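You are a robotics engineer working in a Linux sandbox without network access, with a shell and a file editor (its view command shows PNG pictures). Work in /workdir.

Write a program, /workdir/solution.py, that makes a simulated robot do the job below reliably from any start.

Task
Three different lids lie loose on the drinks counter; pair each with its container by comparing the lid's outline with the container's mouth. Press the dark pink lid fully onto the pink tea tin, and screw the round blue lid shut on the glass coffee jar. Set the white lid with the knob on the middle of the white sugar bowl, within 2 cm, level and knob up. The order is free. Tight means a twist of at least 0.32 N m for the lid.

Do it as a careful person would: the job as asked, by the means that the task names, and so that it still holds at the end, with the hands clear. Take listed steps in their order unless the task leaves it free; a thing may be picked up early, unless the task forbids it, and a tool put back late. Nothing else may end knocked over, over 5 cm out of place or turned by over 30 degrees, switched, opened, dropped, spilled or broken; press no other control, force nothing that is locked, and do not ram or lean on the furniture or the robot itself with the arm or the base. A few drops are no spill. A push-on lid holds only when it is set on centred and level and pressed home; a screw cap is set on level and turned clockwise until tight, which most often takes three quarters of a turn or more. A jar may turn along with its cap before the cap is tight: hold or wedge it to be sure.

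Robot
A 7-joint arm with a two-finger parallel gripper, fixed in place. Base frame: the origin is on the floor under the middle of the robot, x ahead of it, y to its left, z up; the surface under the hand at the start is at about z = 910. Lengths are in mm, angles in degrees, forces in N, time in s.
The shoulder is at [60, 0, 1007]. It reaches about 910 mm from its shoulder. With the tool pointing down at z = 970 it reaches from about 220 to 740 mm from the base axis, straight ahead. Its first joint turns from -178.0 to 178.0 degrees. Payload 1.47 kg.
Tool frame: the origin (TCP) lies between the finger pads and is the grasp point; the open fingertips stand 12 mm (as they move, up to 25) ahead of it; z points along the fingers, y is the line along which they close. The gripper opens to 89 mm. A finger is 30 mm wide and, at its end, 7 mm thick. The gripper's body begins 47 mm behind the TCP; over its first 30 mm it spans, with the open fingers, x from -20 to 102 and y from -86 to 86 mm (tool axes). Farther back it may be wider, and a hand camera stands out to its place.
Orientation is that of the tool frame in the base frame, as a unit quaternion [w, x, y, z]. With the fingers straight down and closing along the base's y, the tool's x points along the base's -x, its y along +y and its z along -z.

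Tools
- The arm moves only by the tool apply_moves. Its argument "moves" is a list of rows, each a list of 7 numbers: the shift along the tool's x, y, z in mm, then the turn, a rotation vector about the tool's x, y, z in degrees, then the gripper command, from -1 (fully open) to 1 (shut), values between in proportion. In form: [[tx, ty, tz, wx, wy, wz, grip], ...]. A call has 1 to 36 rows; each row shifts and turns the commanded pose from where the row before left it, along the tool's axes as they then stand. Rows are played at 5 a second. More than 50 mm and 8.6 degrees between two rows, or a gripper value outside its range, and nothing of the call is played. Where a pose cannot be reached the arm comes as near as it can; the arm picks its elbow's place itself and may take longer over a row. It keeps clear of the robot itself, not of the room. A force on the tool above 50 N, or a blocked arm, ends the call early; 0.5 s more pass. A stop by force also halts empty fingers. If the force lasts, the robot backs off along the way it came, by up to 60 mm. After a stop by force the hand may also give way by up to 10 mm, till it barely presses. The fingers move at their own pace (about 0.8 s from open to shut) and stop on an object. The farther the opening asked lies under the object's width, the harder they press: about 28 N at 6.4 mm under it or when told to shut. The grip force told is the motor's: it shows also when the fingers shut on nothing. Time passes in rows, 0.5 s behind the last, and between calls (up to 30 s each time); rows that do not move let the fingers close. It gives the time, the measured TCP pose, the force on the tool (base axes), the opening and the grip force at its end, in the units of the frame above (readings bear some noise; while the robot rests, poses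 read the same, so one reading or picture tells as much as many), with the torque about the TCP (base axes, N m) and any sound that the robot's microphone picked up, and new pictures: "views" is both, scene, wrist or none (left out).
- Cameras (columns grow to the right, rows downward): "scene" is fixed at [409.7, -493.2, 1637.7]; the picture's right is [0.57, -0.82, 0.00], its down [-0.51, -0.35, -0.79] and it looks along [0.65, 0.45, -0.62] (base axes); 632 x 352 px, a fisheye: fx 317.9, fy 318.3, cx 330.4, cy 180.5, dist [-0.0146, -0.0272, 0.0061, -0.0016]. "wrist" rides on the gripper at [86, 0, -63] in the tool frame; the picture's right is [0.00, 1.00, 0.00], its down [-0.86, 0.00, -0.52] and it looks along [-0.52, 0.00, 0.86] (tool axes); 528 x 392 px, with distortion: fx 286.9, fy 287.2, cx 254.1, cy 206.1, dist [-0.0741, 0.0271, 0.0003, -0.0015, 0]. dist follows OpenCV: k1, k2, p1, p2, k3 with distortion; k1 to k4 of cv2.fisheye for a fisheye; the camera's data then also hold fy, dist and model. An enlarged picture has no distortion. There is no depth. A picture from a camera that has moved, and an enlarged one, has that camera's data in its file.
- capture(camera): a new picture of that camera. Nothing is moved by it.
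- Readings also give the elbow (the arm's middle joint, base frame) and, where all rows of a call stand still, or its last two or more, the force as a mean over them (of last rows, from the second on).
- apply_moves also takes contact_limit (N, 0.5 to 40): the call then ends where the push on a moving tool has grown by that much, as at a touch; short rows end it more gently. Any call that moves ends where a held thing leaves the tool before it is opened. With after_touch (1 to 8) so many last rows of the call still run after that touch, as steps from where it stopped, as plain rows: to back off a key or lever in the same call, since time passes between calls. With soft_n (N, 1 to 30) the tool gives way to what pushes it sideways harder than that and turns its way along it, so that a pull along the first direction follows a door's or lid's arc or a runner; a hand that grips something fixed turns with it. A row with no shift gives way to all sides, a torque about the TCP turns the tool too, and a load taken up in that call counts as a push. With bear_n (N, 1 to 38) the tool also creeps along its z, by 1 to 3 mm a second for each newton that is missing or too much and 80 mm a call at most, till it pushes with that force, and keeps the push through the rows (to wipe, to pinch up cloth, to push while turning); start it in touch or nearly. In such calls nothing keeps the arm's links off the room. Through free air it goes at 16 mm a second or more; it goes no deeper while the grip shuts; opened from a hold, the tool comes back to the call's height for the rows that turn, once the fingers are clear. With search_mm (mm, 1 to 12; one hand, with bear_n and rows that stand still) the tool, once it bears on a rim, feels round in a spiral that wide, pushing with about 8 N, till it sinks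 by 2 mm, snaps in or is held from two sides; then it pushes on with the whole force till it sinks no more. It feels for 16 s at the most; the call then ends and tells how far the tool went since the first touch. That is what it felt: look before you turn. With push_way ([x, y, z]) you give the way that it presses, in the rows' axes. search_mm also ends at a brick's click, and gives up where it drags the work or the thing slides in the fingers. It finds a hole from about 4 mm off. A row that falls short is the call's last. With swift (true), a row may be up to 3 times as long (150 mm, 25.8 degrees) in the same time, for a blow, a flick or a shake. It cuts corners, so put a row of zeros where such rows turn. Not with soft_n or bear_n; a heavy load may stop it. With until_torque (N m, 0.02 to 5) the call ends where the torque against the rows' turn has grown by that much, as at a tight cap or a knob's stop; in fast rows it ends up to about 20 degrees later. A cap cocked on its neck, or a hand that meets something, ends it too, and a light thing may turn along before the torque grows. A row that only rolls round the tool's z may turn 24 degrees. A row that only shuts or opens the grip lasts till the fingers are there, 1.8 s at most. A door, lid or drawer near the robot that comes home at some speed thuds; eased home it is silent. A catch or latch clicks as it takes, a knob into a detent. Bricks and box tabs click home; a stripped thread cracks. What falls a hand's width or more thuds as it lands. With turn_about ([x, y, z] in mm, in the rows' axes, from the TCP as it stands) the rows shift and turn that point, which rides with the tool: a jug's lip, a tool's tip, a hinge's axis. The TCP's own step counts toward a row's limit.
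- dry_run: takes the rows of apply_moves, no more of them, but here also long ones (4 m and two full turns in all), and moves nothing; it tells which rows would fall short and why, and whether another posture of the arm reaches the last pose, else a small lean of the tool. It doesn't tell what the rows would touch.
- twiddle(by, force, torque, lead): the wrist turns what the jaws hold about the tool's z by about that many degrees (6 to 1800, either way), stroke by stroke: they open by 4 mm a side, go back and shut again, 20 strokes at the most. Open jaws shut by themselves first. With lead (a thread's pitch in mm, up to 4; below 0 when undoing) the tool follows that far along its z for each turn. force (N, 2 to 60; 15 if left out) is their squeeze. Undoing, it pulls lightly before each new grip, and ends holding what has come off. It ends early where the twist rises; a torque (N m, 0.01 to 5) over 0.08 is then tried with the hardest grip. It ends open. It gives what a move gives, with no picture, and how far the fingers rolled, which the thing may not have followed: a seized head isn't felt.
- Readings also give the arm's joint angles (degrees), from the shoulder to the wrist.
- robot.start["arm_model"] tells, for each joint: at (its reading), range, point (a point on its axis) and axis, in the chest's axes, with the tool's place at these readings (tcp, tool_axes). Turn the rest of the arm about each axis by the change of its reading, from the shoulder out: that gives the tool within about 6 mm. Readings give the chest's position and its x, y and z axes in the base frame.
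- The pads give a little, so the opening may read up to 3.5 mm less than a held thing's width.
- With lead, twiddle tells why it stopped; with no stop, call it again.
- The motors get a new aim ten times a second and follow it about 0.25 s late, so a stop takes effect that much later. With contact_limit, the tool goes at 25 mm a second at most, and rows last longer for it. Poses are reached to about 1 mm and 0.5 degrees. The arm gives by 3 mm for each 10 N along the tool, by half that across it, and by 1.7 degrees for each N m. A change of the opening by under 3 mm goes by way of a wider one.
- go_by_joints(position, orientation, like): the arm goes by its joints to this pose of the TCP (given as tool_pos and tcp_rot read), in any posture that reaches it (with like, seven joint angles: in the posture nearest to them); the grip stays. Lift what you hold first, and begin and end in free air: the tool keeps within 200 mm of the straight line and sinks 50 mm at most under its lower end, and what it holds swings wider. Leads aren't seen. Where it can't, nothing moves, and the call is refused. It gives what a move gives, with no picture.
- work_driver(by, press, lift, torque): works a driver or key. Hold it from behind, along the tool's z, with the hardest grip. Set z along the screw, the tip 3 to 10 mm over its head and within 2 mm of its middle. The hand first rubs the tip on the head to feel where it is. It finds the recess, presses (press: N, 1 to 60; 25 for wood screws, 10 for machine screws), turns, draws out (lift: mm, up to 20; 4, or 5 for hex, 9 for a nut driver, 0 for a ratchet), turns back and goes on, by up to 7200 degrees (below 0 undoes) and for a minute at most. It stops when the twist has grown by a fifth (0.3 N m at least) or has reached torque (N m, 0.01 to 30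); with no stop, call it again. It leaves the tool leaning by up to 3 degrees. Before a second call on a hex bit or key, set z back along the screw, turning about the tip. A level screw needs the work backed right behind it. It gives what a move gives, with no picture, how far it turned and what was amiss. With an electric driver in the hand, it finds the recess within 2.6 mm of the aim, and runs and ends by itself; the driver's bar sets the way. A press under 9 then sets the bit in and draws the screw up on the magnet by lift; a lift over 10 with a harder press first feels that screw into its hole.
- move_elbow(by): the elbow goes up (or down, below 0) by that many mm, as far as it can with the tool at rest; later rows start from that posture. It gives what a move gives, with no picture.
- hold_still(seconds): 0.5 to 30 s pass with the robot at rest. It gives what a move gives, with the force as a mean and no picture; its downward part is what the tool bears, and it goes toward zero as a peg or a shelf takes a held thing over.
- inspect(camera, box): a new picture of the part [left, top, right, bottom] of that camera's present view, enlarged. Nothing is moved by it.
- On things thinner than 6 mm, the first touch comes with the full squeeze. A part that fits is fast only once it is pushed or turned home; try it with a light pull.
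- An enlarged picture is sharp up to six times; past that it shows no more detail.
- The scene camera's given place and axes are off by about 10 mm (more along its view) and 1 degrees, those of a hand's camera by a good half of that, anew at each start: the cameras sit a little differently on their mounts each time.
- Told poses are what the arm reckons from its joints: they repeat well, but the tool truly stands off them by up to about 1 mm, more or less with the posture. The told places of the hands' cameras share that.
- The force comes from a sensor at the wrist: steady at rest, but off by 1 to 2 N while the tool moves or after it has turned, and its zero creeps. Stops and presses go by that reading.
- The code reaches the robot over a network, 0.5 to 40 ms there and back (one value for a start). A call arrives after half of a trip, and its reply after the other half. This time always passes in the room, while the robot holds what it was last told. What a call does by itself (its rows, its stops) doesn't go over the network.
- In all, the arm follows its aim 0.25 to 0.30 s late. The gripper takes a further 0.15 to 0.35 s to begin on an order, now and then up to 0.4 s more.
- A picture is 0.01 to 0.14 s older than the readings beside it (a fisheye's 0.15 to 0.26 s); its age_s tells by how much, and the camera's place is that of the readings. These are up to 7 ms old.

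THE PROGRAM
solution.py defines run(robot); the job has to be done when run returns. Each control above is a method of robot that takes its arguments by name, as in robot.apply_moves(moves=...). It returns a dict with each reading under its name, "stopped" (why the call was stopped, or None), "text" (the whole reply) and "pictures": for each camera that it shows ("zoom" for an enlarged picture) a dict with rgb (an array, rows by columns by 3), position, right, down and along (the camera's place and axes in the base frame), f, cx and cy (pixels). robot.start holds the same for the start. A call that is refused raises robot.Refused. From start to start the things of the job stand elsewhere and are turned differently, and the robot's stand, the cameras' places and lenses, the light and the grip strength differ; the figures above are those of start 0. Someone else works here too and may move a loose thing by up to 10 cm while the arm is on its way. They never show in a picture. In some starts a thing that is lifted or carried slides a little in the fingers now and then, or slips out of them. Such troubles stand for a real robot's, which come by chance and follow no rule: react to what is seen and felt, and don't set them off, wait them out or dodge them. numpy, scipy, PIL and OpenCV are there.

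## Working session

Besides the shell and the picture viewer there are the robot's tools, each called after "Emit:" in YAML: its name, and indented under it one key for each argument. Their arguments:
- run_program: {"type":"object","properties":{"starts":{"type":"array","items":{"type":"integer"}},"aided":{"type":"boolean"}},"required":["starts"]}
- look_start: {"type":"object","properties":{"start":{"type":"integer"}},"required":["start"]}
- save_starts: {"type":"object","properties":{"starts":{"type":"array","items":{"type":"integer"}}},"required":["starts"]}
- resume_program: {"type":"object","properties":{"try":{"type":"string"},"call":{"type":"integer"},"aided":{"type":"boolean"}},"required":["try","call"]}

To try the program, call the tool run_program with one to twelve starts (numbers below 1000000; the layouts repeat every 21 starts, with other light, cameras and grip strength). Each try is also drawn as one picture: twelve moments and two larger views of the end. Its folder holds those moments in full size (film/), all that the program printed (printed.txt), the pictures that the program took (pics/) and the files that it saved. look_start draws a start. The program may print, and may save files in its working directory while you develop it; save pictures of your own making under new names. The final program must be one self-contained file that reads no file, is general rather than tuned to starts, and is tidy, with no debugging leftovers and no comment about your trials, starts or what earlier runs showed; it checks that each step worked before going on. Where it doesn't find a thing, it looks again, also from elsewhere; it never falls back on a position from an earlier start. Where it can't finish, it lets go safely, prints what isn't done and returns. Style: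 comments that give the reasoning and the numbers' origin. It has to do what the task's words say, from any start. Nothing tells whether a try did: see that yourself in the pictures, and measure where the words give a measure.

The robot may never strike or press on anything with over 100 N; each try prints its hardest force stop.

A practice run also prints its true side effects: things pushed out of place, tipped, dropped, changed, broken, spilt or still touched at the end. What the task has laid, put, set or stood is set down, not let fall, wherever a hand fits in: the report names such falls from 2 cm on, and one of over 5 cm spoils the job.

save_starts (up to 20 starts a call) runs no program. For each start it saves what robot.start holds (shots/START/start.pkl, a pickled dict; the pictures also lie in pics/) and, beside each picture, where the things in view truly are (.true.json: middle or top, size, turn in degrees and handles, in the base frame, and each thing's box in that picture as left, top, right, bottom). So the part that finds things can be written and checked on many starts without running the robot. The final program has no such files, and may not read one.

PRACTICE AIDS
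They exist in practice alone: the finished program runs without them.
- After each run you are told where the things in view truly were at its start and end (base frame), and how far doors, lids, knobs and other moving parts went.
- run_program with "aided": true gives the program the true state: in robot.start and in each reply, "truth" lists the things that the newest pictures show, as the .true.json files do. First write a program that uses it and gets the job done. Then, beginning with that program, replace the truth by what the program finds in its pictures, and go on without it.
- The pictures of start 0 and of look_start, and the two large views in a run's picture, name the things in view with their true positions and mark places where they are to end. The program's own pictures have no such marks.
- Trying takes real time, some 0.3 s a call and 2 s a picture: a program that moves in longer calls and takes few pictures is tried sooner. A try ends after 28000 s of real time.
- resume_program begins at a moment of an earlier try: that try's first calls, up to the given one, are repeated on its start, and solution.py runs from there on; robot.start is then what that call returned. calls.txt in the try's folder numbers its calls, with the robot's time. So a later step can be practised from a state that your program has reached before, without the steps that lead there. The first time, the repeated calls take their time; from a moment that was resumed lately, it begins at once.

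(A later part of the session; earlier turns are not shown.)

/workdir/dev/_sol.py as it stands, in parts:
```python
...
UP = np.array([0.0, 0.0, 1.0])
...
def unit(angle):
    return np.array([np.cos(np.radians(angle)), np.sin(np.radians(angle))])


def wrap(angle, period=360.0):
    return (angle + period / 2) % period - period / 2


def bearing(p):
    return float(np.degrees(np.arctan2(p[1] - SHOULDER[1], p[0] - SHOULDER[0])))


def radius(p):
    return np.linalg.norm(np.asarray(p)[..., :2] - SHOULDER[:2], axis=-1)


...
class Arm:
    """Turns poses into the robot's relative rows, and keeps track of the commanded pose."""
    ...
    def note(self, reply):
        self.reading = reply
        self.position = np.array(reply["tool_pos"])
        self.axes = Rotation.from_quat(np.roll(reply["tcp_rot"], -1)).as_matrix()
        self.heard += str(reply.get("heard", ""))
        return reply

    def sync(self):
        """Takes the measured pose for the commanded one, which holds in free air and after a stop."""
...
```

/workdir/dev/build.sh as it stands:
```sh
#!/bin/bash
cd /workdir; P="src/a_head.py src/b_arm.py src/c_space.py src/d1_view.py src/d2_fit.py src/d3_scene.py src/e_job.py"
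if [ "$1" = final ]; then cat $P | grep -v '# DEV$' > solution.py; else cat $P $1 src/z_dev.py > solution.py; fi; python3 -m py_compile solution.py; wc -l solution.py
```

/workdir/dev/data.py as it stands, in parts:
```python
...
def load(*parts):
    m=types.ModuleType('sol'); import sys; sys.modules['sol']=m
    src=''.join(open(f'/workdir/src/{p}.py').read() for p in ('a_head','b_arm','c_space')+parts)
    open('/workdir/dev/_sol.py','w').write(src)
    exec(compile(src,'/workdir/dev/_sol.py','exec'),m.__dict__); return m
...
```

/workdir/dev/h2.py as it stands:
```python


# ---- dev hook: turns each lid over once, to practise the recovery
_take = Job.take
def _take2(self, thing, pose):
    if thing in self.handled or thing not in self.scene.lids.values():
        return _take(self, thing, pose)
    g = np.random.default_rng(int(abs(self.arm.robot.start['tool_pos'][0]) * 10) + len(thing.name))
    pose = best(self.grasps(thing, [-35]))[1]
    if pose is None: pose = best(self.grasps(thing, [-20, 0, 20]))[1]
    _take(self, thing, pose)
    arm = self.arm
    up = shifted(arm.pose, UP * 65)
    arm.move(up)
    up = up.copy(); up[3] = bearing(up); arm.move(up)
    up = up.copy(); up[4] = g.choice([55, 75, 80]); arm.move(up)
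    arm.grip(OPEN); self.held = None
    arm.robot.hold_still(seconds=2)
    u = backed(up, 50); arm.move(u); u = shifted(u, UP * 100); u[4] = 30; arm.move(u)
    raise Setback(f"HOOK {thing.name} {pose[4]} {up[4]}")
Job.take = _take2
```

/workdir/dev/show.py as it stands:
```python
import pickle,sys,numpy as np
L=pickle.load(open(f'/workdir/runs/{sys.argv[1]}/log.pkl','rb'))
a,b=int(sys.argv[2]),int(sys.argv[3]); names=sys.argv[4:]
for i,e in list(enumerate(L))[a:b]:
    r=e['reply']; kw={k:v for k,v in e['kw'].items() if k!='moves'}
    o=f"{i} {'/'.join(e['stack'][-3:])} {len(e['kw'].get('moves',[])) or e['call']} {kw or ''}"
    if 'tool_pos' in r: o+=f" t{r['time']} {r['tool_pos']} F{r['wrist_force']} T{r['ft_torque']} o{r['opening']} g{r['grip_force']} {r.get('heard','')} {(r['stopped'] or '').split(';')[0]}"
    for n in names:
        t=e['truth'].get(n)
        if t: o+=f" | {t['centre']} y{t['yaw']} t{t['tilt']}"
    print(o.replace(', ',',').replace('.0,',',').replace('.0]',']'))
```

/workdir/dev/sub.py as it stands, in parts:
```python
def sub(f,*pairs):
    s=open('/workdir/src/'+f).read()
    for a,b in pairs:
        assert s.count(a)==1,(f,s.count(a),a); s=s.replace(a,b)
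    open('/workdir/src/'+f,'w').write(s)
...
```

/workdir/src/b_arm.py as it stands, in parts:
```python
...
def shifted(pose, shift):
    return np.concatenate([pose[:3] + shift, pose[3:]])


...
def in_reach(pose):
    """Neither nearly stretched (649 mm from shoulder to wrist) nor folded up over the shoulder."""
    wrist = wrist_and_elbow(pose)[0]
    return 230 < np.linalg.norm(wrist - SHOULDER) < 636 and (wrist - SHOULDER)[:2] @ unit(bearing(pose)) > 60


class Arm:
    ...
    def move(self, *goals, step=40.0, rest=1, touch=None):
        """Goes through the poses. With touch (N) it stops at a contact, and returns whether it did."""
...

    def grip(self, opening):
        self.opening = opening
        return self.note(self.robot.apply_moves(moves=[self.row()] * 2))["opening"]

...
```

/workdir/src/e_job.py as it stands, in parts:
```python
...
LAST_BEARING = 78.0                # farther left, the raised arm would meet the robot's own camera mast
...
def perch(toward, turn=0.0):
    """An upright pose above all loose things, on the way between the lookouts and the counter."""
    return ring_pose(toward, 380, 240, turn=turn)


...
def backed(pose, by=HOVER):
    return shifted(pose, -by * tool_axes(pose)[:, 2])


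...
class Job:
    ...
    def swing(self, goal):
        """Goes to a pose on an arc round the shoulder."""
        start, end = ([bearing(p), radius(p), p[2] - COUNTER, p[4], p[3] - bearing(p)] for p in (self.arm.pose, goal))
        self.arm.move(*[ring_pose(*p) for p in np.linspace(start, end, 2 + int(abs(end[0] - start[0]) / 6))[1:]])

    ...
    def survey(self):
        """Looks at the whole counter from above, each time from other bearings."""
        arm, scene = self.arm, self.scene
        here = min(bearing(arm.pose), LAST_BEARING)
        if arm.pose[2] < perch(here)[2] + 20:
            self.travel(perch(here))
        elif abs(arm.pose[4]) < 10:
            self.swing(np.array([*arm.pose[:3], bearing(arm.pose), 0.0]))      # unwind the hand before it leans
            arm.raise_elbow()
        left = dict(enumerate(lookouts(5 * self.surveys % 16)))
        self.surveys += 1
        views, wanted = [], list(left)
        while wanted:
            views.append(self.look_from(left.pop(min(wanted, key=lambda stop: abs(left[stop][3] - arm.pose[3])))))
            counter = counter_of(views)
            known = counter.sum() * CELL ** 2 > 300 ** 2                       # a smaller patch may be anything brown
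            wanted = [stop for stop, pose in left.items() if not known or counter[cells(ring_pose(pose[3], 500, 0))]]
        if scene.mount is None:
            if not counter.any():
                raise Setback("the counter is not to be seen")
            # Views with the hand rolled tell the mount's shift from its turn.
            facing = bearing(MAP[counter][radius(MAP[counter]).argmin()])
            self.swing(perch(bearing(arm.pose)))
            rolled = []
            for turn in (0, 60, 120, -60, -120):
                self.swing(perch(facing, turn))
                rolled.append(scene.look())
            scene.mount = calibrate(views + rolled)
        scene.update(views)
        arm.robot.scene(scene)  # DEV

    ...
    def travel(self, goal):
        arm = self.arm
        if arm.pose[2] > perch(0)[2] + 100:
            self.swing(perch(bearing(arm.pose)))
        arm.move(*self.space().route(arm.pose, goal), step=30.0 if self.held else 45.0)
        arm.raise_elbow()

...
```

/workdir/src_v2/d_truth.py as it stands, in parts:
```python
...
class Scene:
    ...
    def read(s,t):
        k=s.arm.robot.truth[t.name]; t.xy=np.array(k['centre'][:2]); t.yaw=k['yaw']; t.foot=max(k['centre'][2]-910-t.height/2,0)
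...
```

```bash
cd /workdir && cat > dev/jt.py <<'E'
import pickle,sys,numpy as np
from data import *
S=load()
L=pickle.load(open(f'/workdir/runs/{sys.argv[1]}/log.pkl','rb')); last=None
for i,e in enumerate(L):
    r=e['reply']
    if 'joint angles' not in r: continue
    j=np.array(r['joint angles'])
    if last is None or abs(j[2]-last[2])>float(sys.argv[2]) or 'out of reach' in r['text'] or e['call']=='move_elbow':
        ax=S.Rotation.from_quat(np.roll(r['tcp_rot'],-1)).as_matrix(); p=r['tool_pos']; b=S.bearing(p)
        h=np.degrees(np.arctan2(ax[0,1],-ax[1,1])); l=np.degrees(np.arctan2(ax[2,0],-ax[2,2])); el=np.array(r['elbow'])-S.SHOULDER
        print(i,'/'.join(e['stack'][-3:]),f'b{b:.0f} r{S.radius(p):.0f} z{p[2]-910:.0f} t{S.wrap(h-b):.0f} l{l:.0f}',j.round().astype(int),f'elb {el[:2]@S.unit(b):.0f} {el[:2]@S.unit(b+90):.0f}',[l[50:130] for l in r['text'].split('\n') if 'out of reach' in l] or ''); last=j
E
cd dev; python3 jt.py 029_start18 35; echo; python3 jt.py 030_start11 45; echo; python3 jt.py 024_start1 40
```

```text
0 _run_code/<module>/run b-44 r275 z384 t-136 l0 [-35 -21  -5  80  -2 121 139] elb -56 -14 
15 survey/swing/move b-90 r379 z240 t0 l0 [  0 -47 -52 101 -37 108  36] elb 43 -190 
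40 survey/swing/move b-55 r345 z465 t-0 l61 [-15 -55 -13 118 -40  61  28] elb -154 -145 
55 hover/travel/move b-93 r694 z154 t-6 l15 [ 56 -61 -89  52 -75  95  29] elb 246 -88 
56 hover/travel/raise_elbow b-93 r694 z154 t-6 l15 [  71  -39 -149   55  -23   76   16] elb 217 -34 
127 hover/travel/move b-54 r612 z210 t-0 l25 [  8  20 -74  91  25  60 -15] elb 97 75 
138 carry/release/move b-57 r553 z203 t3 l25 [  45   16 -111  106   24   56  -19] elb 36 71 
140 hover/travel/move b-57 r574 z208 t0 l-0 [-22  34 -61  59  30 101 -15] elb 179 68 
234 survey/swing/move b-49 r330 z420 t0 l50 [ -7 -55 -13 117 -35  72  27] elb -149 -151 
247 examine/travel/move b-49 r503 z105 t-70 l-0 [  64  -16 -105  102  -16   74   82] elb 84 -67 
249 examine/travel/move b-49 r479 z102 t-0 l20 [ 26 -35 -64 127 -43  56  31] elb 7 -156 
250 examine/travel/raise_elbow b-49 r479 z101 t-0 l20 [ -8 -17 -38 130 -16  45  12] elb -13 -55 
269 set_on/travel/move b-68 r611 z135 t30 l20 [  56  -24 -116   94  -15   57  -21] elb 118 -92 
279 survey/travel/raise_elbow b-69 r380 z240 t0 l-0 [  76   19 -153  103    9   94   -9] elb -28 49 

0 _run_code/<module>/run b-84 r381 z325 t-96 l0 [-84 -10   0  82   0 108  96] elb 1 -0 
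19 survey/swing/move b-45 r381 z239 t0 l-0 [-122  -36   51  102   27  101  -27] elb 8 148 
30 hover/travel/raise_elbow b-60 r511 z110 t-0 l-0 [-175  -19  106  100   18   76  -13] elb 92 76 
32 hover/travel/move b-30 r318 z90 t45 l-0 [-87 -46  43 138  30  80 -74] elb -72 174 
33 hover/travel/raise_elbow b-30 r318 z90 t45 l-0 [-50 -33  17 140   9  72 -54] elb -104 54 
67 travel/swing/move b-103 r381 z240 t0 l-0 [-24 -37 -52 102 -29 102  28] elb 14 -155 
71 hover/travel/raise_elbow b-71 r380 z63 t26 l20 [-57 -32 -17 150   1  43 -30] elb -104 -41 
137 hover/travel/raise_elbow b-49 r319 z70 t-0 l-0 [-30 -32 -17 143  -9  68   8] elb -99 -51 

0 _run_code/<module>/run b6 r260 z364 t174 l0 [  81  -39  -32   86  -24  126 -139] elb -12 -153 
74 hover/travel/move b33 r574 z158 t70 l0 [ 171  -33 -115   72  -30   92  -52] elb 165 -86 
75 hover/travel/raise_elbow b33 r574 z158 t70 l-0 [ 172  -32 -118   73  -28   91  -54] elb 162 -80 ['w 1']
79 hover/travel/raise_elbow b11 r427 z72 t-146 l-0 [ 152   11 -144  124    7   65  140] elb 9 33 
89 set_on/travel/raise_elbow b33 r573 z152 t70 l-0 [ 170  -32 -116   74  -29   90  -53] elb 161 -86 ['w 1']
113 survey/travel/move b33 r379 z240 t-0 l0 [ 94 -27 -44 103 -18  96  18] elb -16 -105 
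127 hover/travel/move b21 r521 z207 t-0 l-0 [143 -28 -99  79 -28  96  18] elb 120 -96 
129 hover/travel/move b28 r331 z78 t-0 l-0 [ 91 -47 -48 138 -34  80  32] elb -52 -187 
130 hover/travel/raise_elbow b28 r331 z78 t0 l-0 [ 52 -30 -20 140 -11  69  10] elb -88 -59 
249 travel/swing/move b74 r380 z241 t-0 l-0 [ 47 -18  21 104   7  93  -6] elb -32 38 
254 examine/travel/move b18 r482 z220 t38 l40 [ 50 -26 -35 124  16  48 -50] elb -58 -72 
295 hover/travel/move b34 r549 z170 t-21 l25 [ 27  -4  10 111 -12  50  30] elb 32 5 
```

```bash
cd /workdir && cat > dev/h1.py <<'E'


def run(robot):
    arm = Arm(robot)
    def untwist():
        for _ in range(12):
            now = np.array(arm.reading["joint angles"]); b = bearing(arm.pose)
            off = np.array([b, -12, 0, 102, 0, 90, b - arm.pose[3]]) - now
            if np.abs(off).max() < 15: break
            like = now + off * min(1, 45 / np.abs(off).max())
            try:
                r = arm.note(robot.go_by_joints(position=arm.reading["tool_pos"], orientation=arm.reading["tcp_rot"], like=like.tolist()))
                print(r['time'], np.round(r["joint angles"]).astype(int), r['tool_pos'], r['stopped'])
            except robot.Refused as e:
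                print('refused', e); break
        arm.sync()
    untwist()
    print(arm.reading['text'][:200])
E
dev/build.sh dev/h1.py
```

```text
1557 solution.py
```

Emit:
resume_program:
  try: "029_start18"
  call: 15

```text
start 18: the program ran to its end; ended at 23 s after 2 calls; force stops 0; side effects: none; picture: runs/032_start18/film.png
truly, at the start (base frame, mm): tea tin middle [25.0, -707.0, 966.0], turned 171.0 degrees; sugar bowl lid middle [417.0, -335.0, 928.0], turned 175.0 degrees; sugar bowl middle [291.0, -565.0, 942.0], turned -47.0 degrees; coffee jar middle [439.0, -511.0, 991.0], turned -68.0 degrees; lid middle [297.0, -360.0, 923.0], turned 0.0 degrees; lid middle [157.0, -400.0, 919.0], turned 0.0 degrees
truly, at the end (base frame, mm): tea tin middle [25.0, -707.0, 966.0], turned 171.0 degrees; sugar bowl lid middle [417.0, -335.0, 928.0], turned 175.0 degrees; sugar bowl middle [291.0, -565.0, 942.0], turned -47.0 degrees; coffee jar middle [439.0, -511.0, 991.0], turned -68.0 degrees; lid middle [157.0, -400.0, 919.0], turned 0.0 degrees; kitchen scale middle [-100.0, -470.0, 919.0], turned 180.0 degrees; kitchen scale tare button middle [-155.0, -384.0, 929.0], slid to -0.0 (shut 0.0, open 2.0); lid middle [297.0, -360.0, 923.0], turned 0.0 degrees
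truly, parts that move: kitchen scale tare button slides from 0 (shut) to 2 (open) mm: -0 at the start, -0 to -0 on the way, -0 at the end
21.6 [-48 -21 -32 104 -11  94  11] [60.0, -379.3, 1150.0] None
23.1 [-87 -17  -2 104  -1  92   0] [60.2, -379.5, 1149.9] None
time: 23.1
tool_pos: [60.2, -379.5, 1149.9]
tcp_rot: [0.001, 0.708, -0.706, 0.003]
wrist_force: [0.5, -0.1, 0.3]
ft_torque: [0.02, 0.08, 0.01]
opening: 88.8
grip_force: 0.0
joint angles: [-86.9, -17.1
cpu 0
```

Emit:
resume_program:
  try: "031_start9"
  call: 96

```text
start 9: the program ran to its end; ended at 203 s after 12 calls; force stops 0; side effects: none; picture: runs/033_start9/film.png
truly, at the start (base frame, mm): tea tin middle [687.0, 374.0, 966.0], turned 136.0 degrees; sugar bowl lid middle [289.0, 508.0, 928.0], turned -15.0 degrees; sugar bowl middle [430.0, 385.0, 942.0], turned -58.0 degrees; coffee jar middle [638.0, 540.0, 991.0], turned -162.0 degrees; lid middle [321.0, 264.0, 923.0], turned 135.0 degrees; lid middle [448.0, 194.0, 919.0], turned 135.0 degrees
truly, at the end (base frame, mm): tea tin middle [687.0, 374.0, 966.0], turned 136.0 degrees; sugar bowl lid middle [284.0, 498.0, 928.0], turned 95.0 degrees; coffee jar middle [638.0, 540.0, 991.0], turned -162.0 degrees; kitchen scale tare button middle [593.0, -50.0, 929.0], slid to -0.0 (shut 0.0, open 2.0); kitchen scale middle [615.0, 49.0, 919.0], turned -45.0 degrees; lid middle [419.0, 184.0, 919.0], turned 124.0 degrees; lid middle [321.0, 264.0, 923.0], turned 135.0 degrees
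truly, parts that move: kitchen scale tare button slides from 0 (shut) to 2 (open) mm: -0 at the start, -0 to -0 on the way, -0 at the end
 [ 132  -16 -132   72  169  -95 -170] [431.0, -79.0, 1144.4] None
199.5 [ 132  -16 -132   72  169  -95 -170] [431.0, -79.0, 1144.4] None
200.3 [ 132  -16 -132   72  169  -95 -170] [431.0, -79.0, 1144.4] None
201.1 [ 132  -16 -132   72  169  -95 -170] [431.0, -79.0, 1144.4] None
201.8 [ 132  -16 -132   72  169  -95 -170] [431.0, -79.0, 1144.4] None
202.6 [ 132  -16 -132   72  169  -95 -170] [431.0, -79.0, 1144.4] None
203.4 [ 132  -16 -132   72  169  -95 -170] [431.0, -79.0, 1144.4] None
time: 203.4
tool_pos: [431.0, -79.0, 1144.4]
tcp_rot: [-0.013, 0.994, -0.104, 0.018]
wrist_force: [-0.4, -0.4, -0.1]
ft_torque: [0.05, -0.08, -0.02]
opening: 88.8
grip_force: 0.2
joint angles: [132.3,
cpu 1
```

```bash
cd /workdir/dev && python3 - <<'E'
from sub import *
sub('b_arm.py',
("""    def grip(self, opening):
""",'''    def untwist(self):
        """At a perch: takes the joints back to the ordinary posture before their drift brings one to its end.

        Small steps keep the tool nearly still; only a posture that has flipped needs the whole way at once.
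        """
        pose = {"position": self.reading["tool_pos"], "orientation": self.reading["tcp_rot"]}
        ordinary = np.array([bearing(self.pose), -17, 0, 104, 0, 93, bearing(self.pose) - self.pose[3]])
        for step in (30, 30, 30, 30, 360):
            off = ordinary - self.reading["joint angles"]
            if np.abs(off).max() > 15:
                with suppress(self.robot.Refused):
                    like = ordinary - off * max(1 - step / np.abs(off).max(), 0)
                    self.note(self.robot.go_by_joints(**pose, like=like.tolist()))
        self.sync()

    def grip(self, opening):
'''))
sub('e_job.py',
("""        if arm.pose[2] < perch(here)[2] + 20:
            self.travel(perch(here))
""","""        if arm.pose[2] < perch(here)[2] + 20:
            try:
                self.travel(perch(here))
            except Setback:                                # the map may be out of date: feel the way up instead
                if arm.move(shifted(arm.pose, UP * 30), perch(here), step=10.0, touch=4.0):
                    raise
            finally:
                if arm.pose[2] > perch(here)[2] - 20:
                    arm.untwist()
"""),
("""            self.swing(perch(bearing(arm.pose)))
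        arm.move(*self""","""            self.swing(perch(bearing(arm.pose)))
            self.swing(perch(min(bearing(goal), LAST_BEARING)))
            arm.untwist()
        arm.move(*self"""))
E
cd ..; python3 - <<'E'
s=open('dev/h2.py').read()
s=s.replace("up[4] = g.choice([55, 75, 80]); arm.move(up)","top = g.choice([55, 75, 80]); up[4] = max(l for l in range(0, top + 1, 5) if in_reach(np.array([*up[:4], l])) and in_reach(backed(np.array([*up[:4], l]), 30))); arm.move(up)")
s=s.replace("u = backed(up, 50); arm.move(u); u = shifted(u, UP * 100); u[4] = 30; arm.move(u)","u = shifted(up, UP * 100); u[4] = 30; arm.move(u)")
s=s.replace("""    up = up.copy(); up[3] = bearing(up); arm.move(up)""","""    up = up.copy(); up[4] = 0; arm.move(up); up = up.copy(); up[3] = bearing(up); arm.move(up)""")
open('dev/h2.py','w').write(s)
E
dev/build.sh dev/h2.py
```

```text
1584 solution.py
```

Emit:
run_program:
  starts: [1,9]
  aided: true

```text
start 1: the program ran to its end; ended at 821 s after 471 calls; force stops 0; side effects: none; picture: runs/034_start1/film.png
truly, at the start (base frame, mm): tea tin middle [711.0, 388.0, 966.0], turned -167.0 degrees; sugar bowl lid middle [305.0, 382.0, 928.0], turned 134.0 degrees; sugar bowl middle [226.0, 279.0, 942.0], turned 173.0 degrees; coffee jar middle [544.0, 192.0, 991.0], turned -30.0 degrees; lid middle [353.0, 156.0, 923.0], turned 135.0 degrees; lid middle [480.0, 86.0, 919.0], turned 135.0 degrees
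truly, at the end (base frame, mm): tea tin middle [711.0, 388.0, 966.0], turned -167.0 degrees; sugar bowl lid middle [226.0, 280.0, 986.0], turned -152.0 degrees; sugar bowl middle [226.0, 279.0, 942.0], turned 173.0 degrees; coffee jar middle [543.0, 191.0, 991.0], turned -33.0 degrees; lid middle [543.0, 191.0, 1064.0], turned 178.0 degrees
truly, parts that move: second wall cupboard cupboard door turns from 0 (shut) to 94 (open) degrees: 0 at the start, 0 to 0 on the way, 0 at the end; spray bottle trigger turns from 0 (shut) to 20 (open) degrees: -0 at the start, -0 to -0 on the way, -0 at the end; kitchen scale tare button slides from 0 (shut) to 2 (open) mm: -0 at the start, -0 to -0 on the way, -0 at the end
 white lid -35.0 50.0
@43; Setback: HOOK pink lid -35.0 40.0
@82; Setback: HOOK blue lid -35.0 25.0
@116; examine white lid 1.00 tilt 179 foot -20.8; Setback: the white lid is not where it was
@148; examine pink lid 0.82 tilt 179 foot -6.4; examine pink lid 0.85 tilt 88 foot -0.7; examine pink lid 0.92 tilt 2 foot -6.1; sink pink lid -0.5; [0 0 7]; [-1 -1 15]snap; [-1  0 23]snap; [ 0 -1 28]snap; [-2 -2 29]snap; press 0.6 -18/30; examine blue lid 0.89 tilt 178 foot -5.4; examine blue lid 0.74 tilt 97 foot -1.5; examine blue lid 0.94 tilt 2 foot -4.8; sink blue lid 2.7; screw 2.4 ; screw 0.9 ; screw -0.6 19 25 35 36 27 45; examine white lid 1.00 tilt 1 foot -1.4; sink white lid -1.0; cpu 115

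start 9: the program ran to its end; ended at 800 s after 431 calls; force stops 0; side effects: none; picture: runs/034_start9/film.png
truly, at the start (base frame, mm): tea tin middle [687.0, 374.0, 966.0], turned 136.0 degrees; sugar bowl lid middle [289.0, 508.0, 928.0], turned -15.0 degrees; sugar bowl middle [430.0, 385.0, 942.0], turned -58.0 degrees; coffee jar middle [638.0, 540.0, 991.0], turned -162.0 degrees; lid middle [321.0, 264.0, 923.0], turned 135.0 degrees; lid middle [448.0, 194.0, 919.0], turned 135.0 degrees
truly, at the end (base frame, mm): tea tin middle [687.0, 373.0, 966.0], turned 135.0 degrees; sugar bowl lid middle [431.0, 384.0, 986.0], turned 1.0 degrees; sugar bowl middle [430.0, 385.0, 942.0], turned -58.0 degrees; coffee jar middle [642.0, 539.0, 991.0], turned -172.0 degrees; paper cup middle [137.0, 533.0, 965.0], turned -25.0 degrees
truly, parts that move: kitchen scale tare button slides from 0 (shut) to 2 (open) mm: -0 at the start, -0 to -0 on the way, -0 at the end
Setback: HOOK white lid -35.0 80.0
@43; Setback: HOOK pink lid -35.0 40.0
@83; Setback: HOOK blue lid -35.0 30.0
@132; examine white lid 1.00 tilt 3 foot 4.6; sink white lid 1.6; examine pink lid 0.84 tilt 179 foot -4.9; examine pink lid 0.90 tilt 88 foot 1.5; examine pink lid 0.96 tilt 2 foot -5.5; sink pink lid 1.1; [0 0 7]; [-3  1 16]snap; [ 0  1 21]snap; [-1  0 26]snap; [ 0  1 30]snap; press 1.5 15/30; examine blue lid 0.96 tilt 2 foot -4.1; sink blue lid 3.6; screw 2.9 ; screw 1.9 ; screw 0.2 12 22 29 38 40 42; cpu 107
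```

```bash
cd /workdir && python3 dev/show.py 034_start1 132 148 'sugar bowl lid' | cut -c1-230; python3 - <<'E'
import pickle,numpy as np
np.set_printoptions(suppress=True,precision=1)
for r in ('034_start1','034_start9'):
  L=pickle.load(open(f'/workdir/runs/{r}/log.pkl','rb'))
  for i,e in enumerate(L):
    if e['tags'] and e['tags'][0].startswith('exam'):
        t=e['truth'][{'w':'sugar bowl lid','p':'pink','b':'blue'}[e['tags'][0][8]]]; print(r,i,e['tags'][0][8:],e['est'][0],t['centre'],t['tilt'])
E
```

```text
132 travel/swing/move 9  t239.9 [421.9,-111,1150.1] F[-0.3,-0.1,-0.4] T[0.01,-0.04,-0.01] o88.8 g0.0   | [336,413,928] y-162.0 t0
133 travel/swing/move 14  t243.3 [271.7,316.5,1150.6] F[-0.2,-0.2,0] T[0.04,-0.05,-0.02] o88.8 g0.0   | [336,413,928] y-162.0 t0
134 examine/travel/untwist go_by_joints {'position': [271.7,316.5,1150.6],'orientation': [0,0.882,0.471,0.001],'like': [56.2458678733242,-17,0,104,0,93,0]} t244.6 [272.1,316.5,1150.6] F[-0.2,-0.2,0.1] T[0.03,-0.04,-0.01] o88.8 g0.
135 examine/travel/move 12  t247.7 [334.4,410.9,1016.1] F[0.2,0,-0.1] T[-0.01,0.02,-0.01] o88.8 g0.1   | [336,413,928] y-162.0 t0
136 make_ready/examine/look capture {'camera': 'wrist'} | [336,413,928] y-162.0 t0
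137 examine/travel/move 15  t251.6 [320.3,390.9,1011.9] F[0.3,0.1,0.1] T[-0.02,0.03,-0.01] o88.8 g0.0   | [336,413,928] y-162.0 t0
138 make_ready/examine/look capture {'camera': 'wrist'} | [336,413,928] y-162.0 t0
139 examine/travel/move 10  t254.4 [342.2,388.9,1012.3] F[-0.1,-0.2,-0.4] T[0.05,-0.01,-0.02] o88.8 g0.0   | [336,413,928] y-162.0 t0
140 make_ready/examine/look capture {'camera': 'wrist'} | [336,413,928] y-162.0 t0
141 feel_top/travel/move 5  t257.0 [334.7,411.9,995.8] F[-0.2,0.1,-0.2] T[-0.02,-0.03,0] o88.8 g0.0   | [340,318,928] y-163.0 t0
142 examine/feel_top/grip 2  t259.0 [334.7,411.8,995.7] F[-0.1,-0.5,0] T[0.07,-0.01,0] o2.4 g0.0   | [340,318,928] y-163.0 t0
143 examine/feel_top/move 17 {'contact_limit': 2.5} t262.9 [334.3,412.3,964.3] F[-0.1,0.3,0.2] T[-0.05,-0.02,0] o2.4 g0.0   | [340,318,928] y-163.0 t0
144 examine/feel_top/move 4  t264.3 [334.3,412.2,995.7] F[0.1,0.1,-0.1] T[-0.02,0.02,-0.01] o2.4 g0.1   | [340,318,928] y-163.0 t0
145 examine/feel_top/grip 2  t266.5 [334.4,412.2,995.9] F[-0.2,-0.1,-0.2] T[0.02,-0.03,0] o88.8 g0.1   | [340,318,928] y-163.0 t0
146 hover/travel/move 34  t274.7 [346.5,387.9,972.6] F[-0.1,0.2,0.1] T[-0.03,-0.02,0] o88.8 g0.2   | [340,318,928] y-163.0 t0
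147 hover/refine/look capture {'camera': 'wrist'} | [340,318,928] y-163.0 t0
034_start1 140 white lid [334.9 412.5 927.   -7.6  -0.7   0.9] [336.0, 413.0, 928.0] 0
034_start1 174 pink lid [436.4  78.  912.6   5.6 105.2 145.2] [437.0, 78.0, 919.0] 180
034_start1 197 pink lid [463.7  34.  948.    5.7   7.8 -87.3] [467.0, 34.0, 951.0] 90
034_start1 215 pink lid [483.4  30.1 918.5   4.4   0.    2. ] [484.0, 30.0, 919.0] 0
034_start1 277 blue lid [ 283.2  153.9  917.6   12.  -169.9   54.4] [284.0, 155.0, 923.0] 180
034_start1 302 blue lid [584.9  32.5 941.3 -18.7   7.1 -82.2] [590.0, 33.0, 943.0] 90
034_start1 321 blue lid [585.7  24.  921.8 -12.7  -0.6   2. ] [587.0, 24.0, 923.0] 0
034_start1 433 white lid [339.6 317.1 927.3  -1.3  -0.5   0.3] [340.0, 318.0, 928.0] 0
034_start9 156 white lid [325.7 581.7 929.7   1.3  -0.8   2.4] [324.0, 581.0, 928.0] 0
034_start9 203 pink lid [ 399.5  173.4  914.1   12.   -83.1 -161. ] [399.0, 173.0, 919.0] 180
034_start9 227 pink lid [429.1 163.3 949.9  24.4  35.9 -80.2] [431.0, 164.0, 951.0] 90
034_start9 245 pink lid [446.1 170.  920.   23.8  -0.9   2. ] [445.0, 170.0, 919.0] 0
034_start9 311 blue lid [364.8 304.4 923.4   4.6   0.9   2.2] [364.0, 304.0, 923.0] 0
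```

```bash
cd /workdir && dev/build.sh
```

```text
1563 solution.py
```

Emit:
run_program:
  starts: [74,75,76,77,78,79,80,81,82,83,84,85]
  aided: true

```text
start 74: the program ran to its end; ended at 419 s after 259 calls; force stops 0; side effects: none; picture: runs/035_start74/film.png
truly, at the start (base frame, mm): tea tin middle [386.0, -598.0, 966.0], turned 3.0 degrees; sugar bowl lid middle [334.0, -159.0, 928.0], turned 69.0 degrees; sugar bowl middle [320.0, -440.0, 942.0], turned -162.0 degrees; coffee jar middle [598.0, -605.0, 991.0], turned 153.0 degrees; kitchen scale tare button middle [21.0, -523.0, 929.0], slid to -0.0 (shut 0.0, open 2.0); lid middle [197.0, -369.0, 919.0], turned 45.0 degrees; kitchen scale middle [120.0, -544.0, 919.0], turned -135.0 degrees; lid middle [267.0, -242.0, 923.0], turned 45.0 degrees
truly, at the end (base frame, mm): tea tin middle [386.0, -598.0, 966.0], turned 3.0 degrees; sugar bowl lid middle [319.0, -441.0, 986.0], turned -6.0 degrees; sugar bowl middle [320.0, -440.0, 942.0], turned -162.0 degrees; coffee jar middle [590.0, -595.0, 991.0], turned 140.0 degrees
truly, parts that move: kitchen scale tare button slides from 0 (shut) to 2 (open) mm: -0 at the start, -0 to -0 on the way, -0 at the end
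sink white lid -0.1; sink pink lid 1.2; [0 0 8]; [ 1 -4 12]snap; [-4  5 28]snap; [-1  1 29]snap; [-1  0 30]snap; press 1.7 -25/20; sink blue lid 22.3; F7 cop[18. 30.]; sink blue lid 2.7; screw 2.8 ; screw 1.8 ; screw 0.2 11 15 26 37 42; cpu 65

start 75: the program ran to its end; ended at 430 s after 263 calls; force stops 0; side effects: none; picture: runs/035_start75/film.png
truly, at the start (base frame, mm): tea tin middle [549.0, -248.0, 966.0], turned -17.0 degrees; sugar bowl lid middle [645.0, 93.0, 928.0], turned -39.0 degrees; sugar bowl middle [698.0, -15.0, 942.0], turned -112.0 degrees; coffee jar middle [688.0, -395.0, 991.0], turned 137.0 degrees; kitchen scale tare button middle [233.0, -310.0, 929.0], slid to -0.0 (shut 0.0, open 2.0); kitchen scale middle [332.0, -332.0, 919.0], turned -135.0 degrees; lid middle [469.0, -158.0, 919.0], turned 45.0 degrees
truly, at the end (base frame, mm): tea tin middle [548.0, -247.0, 966.0], turned -17.0 degrees; sugar bowl lid middle [699.0, -15.0, 986.0], turned -128.0 degrees; sugar bowl middle [698.0, -15.0, 942.0], turned -112.0 degrees; coffee jar middle [690.0, -395.0, 991.0], turned 133.0 degrees; kitchen scale tare button middle [233.0, -310.0, 929.0], slid to -0.0 (shut 0.0, open 2.0); kitchen scale middle [332.0, -332.0, 919.0], turned -135.0 degrees
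truly, parts that move: kitchen scale tare button slides from 0 (shut) to 2 (open) mm: -0 at the start, -0 to -0 on the way, -0 at the end
sink white lid -0.2; sink pink lid 0.7; [-1  1 10]; [-1  0 19]snap; [-2  0 25]snap; [-2  1 30]snap; [ 1  0 29]snap; press 2.0 10/0; Setback: the coffee jar touched something or slipped on its way
@118; sink blue lid 21.5; F6 cop[-30.  36.]; sink blue lid 2.8; screw 3.2 ; screw 1.8 ; screw 0.4 23 25 35 40 47; cpu 68

start 76: the program ran to its end; ended at 413 s after 244 calls; force stops 0; side effects: none; picture: runs/035_start76/film.png
truly, at the start (base frame, mm): tea tin middle [646.0, 308.0, 966.0], turned 86.0 degrees; sugar bowl middle [469.0, 421.0, 942.0], turned 139.0 degrees; coffee jar middle [620.0, 527.0, 991.0], turned -62.0 degrees; lid middle [441.0, 186.0, 919.0], turned 135.0 degrees; lid middle [313.0, 257.0, 923.0], turned 135.0 degrees; kitchen scale middle [615.0, 49.0, 919.0], turned -45.0 degrees; kitchen scale tare button middle [593.0, -50.0, 929.0], slid to -0.0 (shut 0.0, open 2.0)
truly, at the end (base frame, mm): tea tin middle [646.0, 307.0, 966.0], turned 86.0 degrees; sugar bowl lid middle [469.0, 420.0, 986.0], turned -150.0 degrees; sugar bowl middle [469.0, 421.0, 942.0], turned 139.0 degrees; coffee jar middle [620.0, 525.0, 991.0], turned -65.0 degrees; paper cup middle [129.0, 525.0, 965.0], turned -25.0 degrees
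truly, parts that move: kitchen scale tare button slides from 0 (shut) to 2 (open) mm: -0 at the start, -0 to -0 on the way, -0 at the end
sink white lid -0.5; sink pink lid 1.0; [0 0 8]; [-1 -1 17]snap; [-3 -3 27]snap; [ 0 -1 28]snap; [ 1  0 30]snap; press 1.4 -31/10; sink blue lid 2.9; screw 2.7 ; screw 1.4 ; screw 0.1 17 21 28 33 41 47; cpu 65

start 77: the program ran to its end; ended at 779 s after 433 calls; force stops 0; side effects: none; picture: runs/035_start77/film.png
truly, at the start (base frame, mm): tea tin middle [634.0, 286.0, 966.0], turned 28.0 degrees; sugar bowl lid middle [221.0, 499.0, 928.0], turned 33.0 degrees; sugar bowl middle [327.0, 398.0, 942.0], turned -94.0 degrees; coffee jar middle [567.0, 382.0, 991.0], turned 7.0 degrees; lid middle [241.0, 268.0, 923.0], turned 135.0 degrees; lid middle [368.0, 197.0, 919.0], turned 135.0 degrees; paper cup middle [57.0, 537.0, 965.0], turned -25.0 degrees; water jug middle [340.0, 622.0, 1015.0], turned -65.0 degrees
truly, at the end (base frame, mm): tea tin middle [634.0, 286.0, 966.0], turned 28.0 degrees; sugar bowl lid middle [327.0, 399.0, 986.0], turned -14.0 degrees; sugar bowl middle [327.0, 398.0, 942.0], turned -94.0 degrees; coffee jar middle [570.0, 380.0, 991.0], turned 1.0 degrees; kitchen scale tare button middle [523.0, 21.0, 929.0], slid to -0.0 (shut 0.0, open 2.0)
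truly, parts that move: third wall cupboard cupboard door turns from 0 (shut) to 94 (open) degrees: 0 at the start, 0 to 0 on the way, 0 at the end; kitchen scale tare button slides from 0 (shut) to 2 (open) mm: -0 at the start, -0 to -0 on the way, -0 at the end; right drinks counter cupboard door turns from 0 (shut) to 94 (open) degrees: 0 at the start, 0 to 0 on the way, 0 at the end
 the hand has room
@76; sink blue lid 2.2; screw 2.3 ; screw 1.1 ; screw -0.1 16 15 32 36 32 29 43; examine pink lid 0.91 tilt 2 foot -6.1; Setback: the pink lid had to be moved to where the hand has room
@244; examine pink lid 0.89 tilt 2 foot -6.0; Setback: the pink lid had to be moved to where the hand has room
@287; examine pink lid 0.92 tilt 2 foot -6.0; Setback: the pink lid had to be moved to where the hand has room
@329; examine pink lid 0.91 tilt 2 foot -6.2; Setback: the pink lid had to be moved to where the hand has room
@372; examine pink lid 0.89 tilt 2 foot -5.8; Setback: the pink lid had to be moved to where the hand has room
@416; Not done: the tea tin is not closed
cpu 132

start 78: the program ran to its end; ended at 405 s after 239 calls; force stops 0; side effects: none; picture: runs/035_start78/film.png
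truly, at the start (base frame, mm): tea tin middle [588.0, -351.0, 966.0], turned 58.0 degrees; sugar bowl lid middle [634.0, 92.0, 928.0], turned 52.0 degrees; sugar bowl middle [720.0, -246.0, 942.0], turned 117.0 degrees; coffee jar middle [712.0, -444.0, 991.0], turned -103.0 degrees; kitchen scale tare button middle [233.0, -310.0, 929.0], slid to -0.0 (shut 0.0, open 2.0); kitchen scale middle [332.0, -332.0, 919.0], turned -135.0 degrees
truly, at the end (base frame, mm): tea tin middle [588.0, -351.0, 966.0], turned 58.0 degrees; sugar bowl lid middle [718.0, -246.0, 986.0], turned 22.0 degrees; sugar bowl middle [719.0, -247.0, 942.0], turned 116.0 degrees; coffee jar middle [711.0, -444.0, 991.0], turned -106.0 degrees; kitchen scale tare button middle [233.0, -310.0, 929.0], slid to -0.0 (shut 0.0, open 2.0)
truly, parts that move: kitchen scale tare button slides from 0 (shut) to 2 (open) mm: -0 at the start, -0 to -0 on the way, -0 at the end; right wall cupboard cupboard door turns from 0 (shut) to 94 (open) degrees: 0 at the start, 0 to 0 on the way, 0 at the end
sink white lid 2.2; sink pink lid 1.4; [0 1 7]; [ 0  1 19]snap; [-2  1 24]snap; [ 0  1 29]snap; [ 0  0 30]snap; press 2.3 2/10; sink blue lid 22.2; F0 cop[23. -7.]; sink blue lid 3.7; screw 3.2 ; screw 2.1 ; screw 0.7 15 25 33 39 45; cpu 56

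start 79: the program ran to its end; ended at 371 s after 238 calls; force stops 0; side effects: none; picture: runs/035_start79/film.png
truly, at the start (base frame, mm): tea tin middle [658.0, 308.0, 966.0], turned 43.0 degrees; sugar bowl lid middle [161.0, 479.0, 928.0], turned 134.0 degrees; sugar bowl middle [269.0, 332.0, 942.0], turned 20.0 degrees; coffee jar middle [477.0, 542.0, 991.0], turned -86.0 degrees; lid middle [303.0, 190.0, 919.0], turned 135.0 degrees; kitchen scale tare button middle [523.0, 21.0, 929.0], slid to -0.0 (shut 0.0, open 2.0); kitchen scale middle [544.0, 120.0, 919.0], turned -45.0 degrees
truly, at the end (base frame, mm): tea tin middle [658.0, 308.0, 966.0], turned 43.0 degrees; sugar bowl lid middle [270.0, 332.0, 986.0], turned 99.0 degrees; sugar bowl middle [269.0, 332.0, 942.0], turned 20.0 degrees; coffee jar middle [478.0, 540.0, 991.0], turned -88.0 degrees
truly, parts that move: kitchen scale tare button slides from 0 (shut) to 2 (open) mm: -0 at the start, -0 to -0 on the way, -0 at the end; third wall cupboard cupboard door turns from 0 (shut) to 94 (open) degrees: 0 at the start, 0 to 0 on the way, 0 at the end; left drinks counter cupboard door turns from 0 (shut) to 94 (open) degrees: 0 at the start, 0 to 0 on the way, 0 at the end
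sink white lid 0.0; sink pink lid 2.1; [-1  0  7]; [-1 -1 16]snap; [-4 -1 26]snap; [-2  0 28]snap; [ 0  1 29]snap; press 2.2 16/20; sink blue lid -2.7; screw 3.3 ; screw 2.0 ; screw 0.5 23 28 35 38 47; cpu 58

start 80: the program ran to its end; ended at 371 s after 246 calls; force stops 0; side effects: none; picture: runs/035_start80/film.png
truly, at the start (base frame, mm): tea tin middle [573.0, 221.0, 966.0], turned -172.0 degrees; sugar bowl lid middle [160.0, 297.0, 928.0], turned 8.0 degrees; sugar bowl middle [286.0, 392.0, 942.0], turned 76.0 degrees; coffee jar middle [616.0, 520.0, 991.0], turned -70.0 degrees; paper cup middle [74.0, 470.0, 965.0], turned -25.0 degrees; lid middle [258.0, 202.0, 923.0], turned 135.0 degrees; water jug middle [357.0, 555.0, 1015.0], turned -65.0 degrees; lid middle [385.0, 131.0, 919.0], turned 135.0 degrees
truly, at the end (base frame, mm): tea tin middle [573.0, 220.0, 966.0], turned -172.0 degrees; sugar bowl lid middle [286.0, 392.0, 986.0], turned -49.0 degrees; sugar bowl middle [286.0, 392.0, 942.0], turned 76.0 degrees; coffee jar middle [616.0, 519.0, 991.0], turned -73.0 degrees
truly, parts that move: left drinks counter cupboard door turns from 0 (shut) to 94 (open) degrees: 0 at the start, 0 to 0 on the way, 0 at the end; kitchen scale tare button slides from 0 (shut) to 2 (open) mm: -0 at the start, -0 to -0 on the way, -0 at the end
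sink white lid -0.9; sink pink lid 14.0; F7 cop[-20.   4.]; sink pink lid 0.3; [-3 -1 10]; [-2 -1 18]snap; [-3 -2 28]snap; [-1 -2 29]snap; [ 1  0 30]snap; press 1.8 -15/0; sink blue lid 21.4; F0 cop[23.  0.]; sink blue lid 3.0; screw 2.9 11 11; screw 1.2 ; screw 0.1 19 31 35 41 45; cpu 56

start 81: the program ran to its end; ended at 366 s after 244 calls; force stops 0; side effects: none; picture: runs/035_start81/film.png
truly, at the start (base frame, mm): tea tin middle [25.0, -707.0, 966.0], turned 171.0 degrees; sugar bowl lid middle [417.0, -335.0, 928.0], turned 175.0 degrees; sugar bowl middle [291.0, -565.0, 942.0], turned -47.0 degrees; coffee jar middle [439.0, -511.0, 991.0], turned -68.0 degrees; lid middle [157.0, -400.0, 919.0], turned 0.0 degrees; lid middle [297.0, -360.0, 923.0], turned 0.0 degrees; kitchen scale middle [-100.0, -470.0, 919.0], turned 180.0 degrees
truly, at the end (base frame, mm): tea tin middle [25.0, -707.0, 966.0], turned 171.0 degrees; sugar bowl lid middle [292.0, -566.0, 986.0], turned 152.0 degrees; sugar bowl middle [291.0, -565.0, 942.0], turned -47.0 degrees; coffee jar middle [440.0, -510.0, 991.0], turned -73.0 degrees
truly, parts that move: kitchen scale tare button slides from 0 (shut) to 2 (open) mm: -0 at the start, -0 to -0 on the way, -0 at the end; left drinks counter cupboard door turns from 0 (shut) to 94 (open) degrees: 0 at the start, 0 to 0 on the way, 0 at the end; spray bottle trigger turns from 0 (shut) to 20 (open) degrees: -0 at the start, -0 to -0 on the way, -0 at the end
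sink white lid -0.7; sink pink lid 1.9; [0 1 8]; [ 0 -1 15]snap; [ 0  5 26]snap; [ 0  0 28]snap; [ 0 -1 29]snap; press 1.7 -6/20; sink blue lid 2.3; screw 2.8 ; screw 1.5 ; screw 0.1 15 27 29 38 41 46; cpu 64

start 82: the program ran to its end; ended at 387 s after 246 calls; force stops 0; side effects: none; picture: runs/035_start82/film.png
truly, at the start (base frame, mm): tea tin middle [574.0, 249.0, 966.0], turned -116.0 degrees; sugar bowl lid middle [220.0, 370.0, 928.0], turned 16.0 degrees; sugar bowl middle [369.0, 331.0, 942.0], turned -80.0 degrees; coffee jar middle [566.0, 489.0, 991.0], turned -145.0 degrees; paper cup middle [121.0, 473.0, 965.0], turned -25.0 degrees; lid middle [305.0, 204.0, 923.0], turned 135.0 degrees
truly, at the end (base frame, mm): tea tin middle [573.0, 249.0, 966.0], turned -116.0 degrees; sugar bowl lid middle [370.0, 331.0, 986.0], turned -3.0 degrees; sugar bowl middle [369.0, 331.0, 942.0], turned -79.0 degrees; coffee jar middle [565.0, 489.0, 991.0], turned -147.0 degrees; paper cup middle [121.0, 473.0, 965.0], turned -25.0 degrees
truly, parts that move: kitchen scale tare button slides from 0 (shut) to 2 (open) mm: -0 at the start, -0 to -0 on the way, -0 at the end
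sink white lid -0.2; sink pink lid 1.9; [-2 -1  9]; [-3 -1 20]snap; [-3  0 28]snap; [-1 -1 29]snap; [ 0  0 29]snap; press 2.3 38/0; sink blue lid 21.5; F7 cop[-27.  13.]; sink blue lid 22.4; F-0 cop[  3. -17.]; sink blue lid 2.6; screw 3.3 ; screw 2.0 ; screw 0.5 18 24 22 36 42; cpu 60

start 83: the program ran to its end; ended at 389 s after 240 calls; force stops 0; side effects: none; picture: runs/035_start83/film.png
truly, at the start (base frame, mm): tea tin middle [659.0, 345.0, 966.0], turned 79.0 degrees; sugar bowl lid middle [145.0, 414.0, 928.0], turned 179.0 degrees; sugar bowl middle [472.0, 354.0, 942.0], turned 23.0 degrees; coffee jar middle [617.0, 571.0, 991.0], turned 151.0 degrees; lid middle [375.0, 191.0, 919.0], turned 135.0 degrees; lid middle [247.0, 262.0, 923.0], turned 135.0 degrees; kitchen scale middle [544.0, 120.0, 919.0], turned -45.0 degrees; kitchen scale tare button middle [523.0, 21.0, 929.0], slid to -0.0 (shut 0.0, open 2.0); water jug middle [347.0, 615.0, 1015.0], turned -65.0 degrees
truly, at the end (base frame, mm): tea tin middle [658.0, 345.0, 966.0], turned 79.0 degrees; sugar bowl lid middle [473.0, 354.0, 986.0], turned 142.0 degrees; sugar bowl middle [472.0, 354.0, 942.0], turned 23.0 degrees; coffee jar middle [615.0, 568.0, 991.0], turned 149.0 degrees; paper cup middle [64.0, 530.0, 965.0], turned -25.0 degrees
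truly, parts that move: kitchen scale tare button slides from 0 (shut) to 2 (open) mm: -0 at the start, -0 to -0 on the way, -0 at the end; third wall cupboard cupboard door turns from 0 (shut) to 94 (open) degrees: 0 at the start, 0 to 0 on the way, 0 at the end
sink white lid -0.0; sink pink lid 1.2; [0 0 8]; [ 0 -1 16]snap; [-2 -2 26]snap; [-1 -2 28]snap; [ 0  0 29]snap; press 1.9 -41/20; sink blue lid 3.0; screw 3.2 ; screw 1.9 ; screw 0.2 16 24 28 35 45; cpu 59

start 84: the program ran to its end; ended at 382 s after 237 calls; force stops 0; side effects: none; picture: runs/035_start84/film.png
truly, at the start (base frame, mm): tea tin middle [422.0, 469.0, 966.0], turned 110.0 degrees; sugar bowl lid middle [124.0, 409.0, 928.0], turned 164.0 degrees; sugar bowl middle [344.0, 320.0, 942.0], turned -46.0 degrees; coffee jar middle [568.0, 521.0, 991.0], turned 40.0 degrees; lid middle [305.0, 192.0, 919.0], turned 135.0 degrees; lid middle [178.0, 263.0, 923.0], turned 135.0 degrees; kitchen scale middle [544.0, 120.0, 919.0], turned -45.0 degrees; water jug middle [277.0, 617.0, 1015.0], turned -65.0 degrees; kitchen scale tare button middle [523.0, 21.0, 929.0], slid to -0.0 (shut 0.0, open 2.0)
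truly, at the end (base frame, mm): tea tin middle [421.0, 468.0, 966.0], turned 110.0 degrees; sugar bowl lid middle [345.0, 320.0, 986.0], turned 131.0 degrees; sugar bowl middle [344.0, 320.0, 942.0], turned -46.0 degrees; coffee jar middle [571.0, 519.0, 991.0], turned 38.0 degrees; lid middle [421.0, 468.0, 1017.0], turned 20.0 degrees
truly, parts that move: kitchen scale tare button slides from 0 (shut) to 2 (open) mm: -0 at the start, -0 to -0 on the way, -0 at the end; third wall cupboard cupboard door turns from 0 (shut) to 94 (open) degrees: 0 at the start, 0 to 0 on the way, 0 at the end; left drinks counter cupboard door turns from 0 (shut) to 94 (open) degrees: 0 at the start, 0 to 0 on the way, 0 at the end
sink white lid 0.0; sink pink lid 1.4; [-1 -1  9]; [-1 -2 18]snap; [-1 -3 27]snap; [ 0 -1 28]snap; [ 0 -1 30]snap; press 2.2 -32/10; sink blue lid 2.9; screw 3.2 ; screw 2.1 ; screw 0.8 18 26 30 35 41 42; cpu 61

start 85: the program ran to its end; ended at 376 s after 239 calls; force stops 0; side effects: none; picture: runs/035_start85/film.png
truly, at the start (base frame, mm): tea tin middle [711.0, 388.0, 966.0], turned -167.0 degrees; sugar bowl lid middle [305.0, 382.0, 928.0], turned 134.0 degrees; sugar bowl middle [226.0, 279.0, 942.0], turned 173.0 degrees; coffee jar middle [544.0, 192.0, 991.0], turned -30.0 degrees; lid middle [353.0, 156.0, 923.0], turned 135.0 degrees; lid middle [480.0, 86.0, 919.0], turned 135.0 degrees; water jug middle [451.0, 510.0, 1015.0], turned -65.0 degrees; paper cup middle [169.0, 425.0, 965.0], turned -25.0 degrees
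truly, at the end (base frame, mm): tea tin middle [710.0, 389.0, 966.0], turned -167.0 degrees; sugar bowl lid middle [222.0, 338.0, 986.0], turned 82.0 degrees; sugar bowl middle [222.0, 338.0, 942.0], turned 172.0 degrees; coffee jar middle [545.0, 190.0, 991.0], turned -38.0 degrees; lid middle [545.0, 190.0, 1064.0], turned -138.0 degrees
truly, parts that move: second wall cupboard cupboard door turns from 0 (shut) to 94 (open) degrees: 0 at the start, 0 to 0 on the way, 0 at the end; kitchen scale tare button slides from 0 (shut) to 2 (open) mm: -0 at the start, -0 to -0 on the way, -0 at the end; left drinks counter cupboard door turns from 0 (shut) to 94 (open) degrees: 0 at the start, 0 to 0 on the way, 0 at the end
Setback: the sugar bowl is not where it was
@29; sink pink lid 1.0; [0 0 8]; [-2 -1 15]snap; [ 4  1 22]snap; [-3 -2 27]snap; [ 2  0 27]snap; press 1.8 -17/30; sink blue lid 3.1; screw 3.0 ; screw 1.7 ; screw 0.3 14 24 30 40 45; sink white lid -0.3; cpu 65
```

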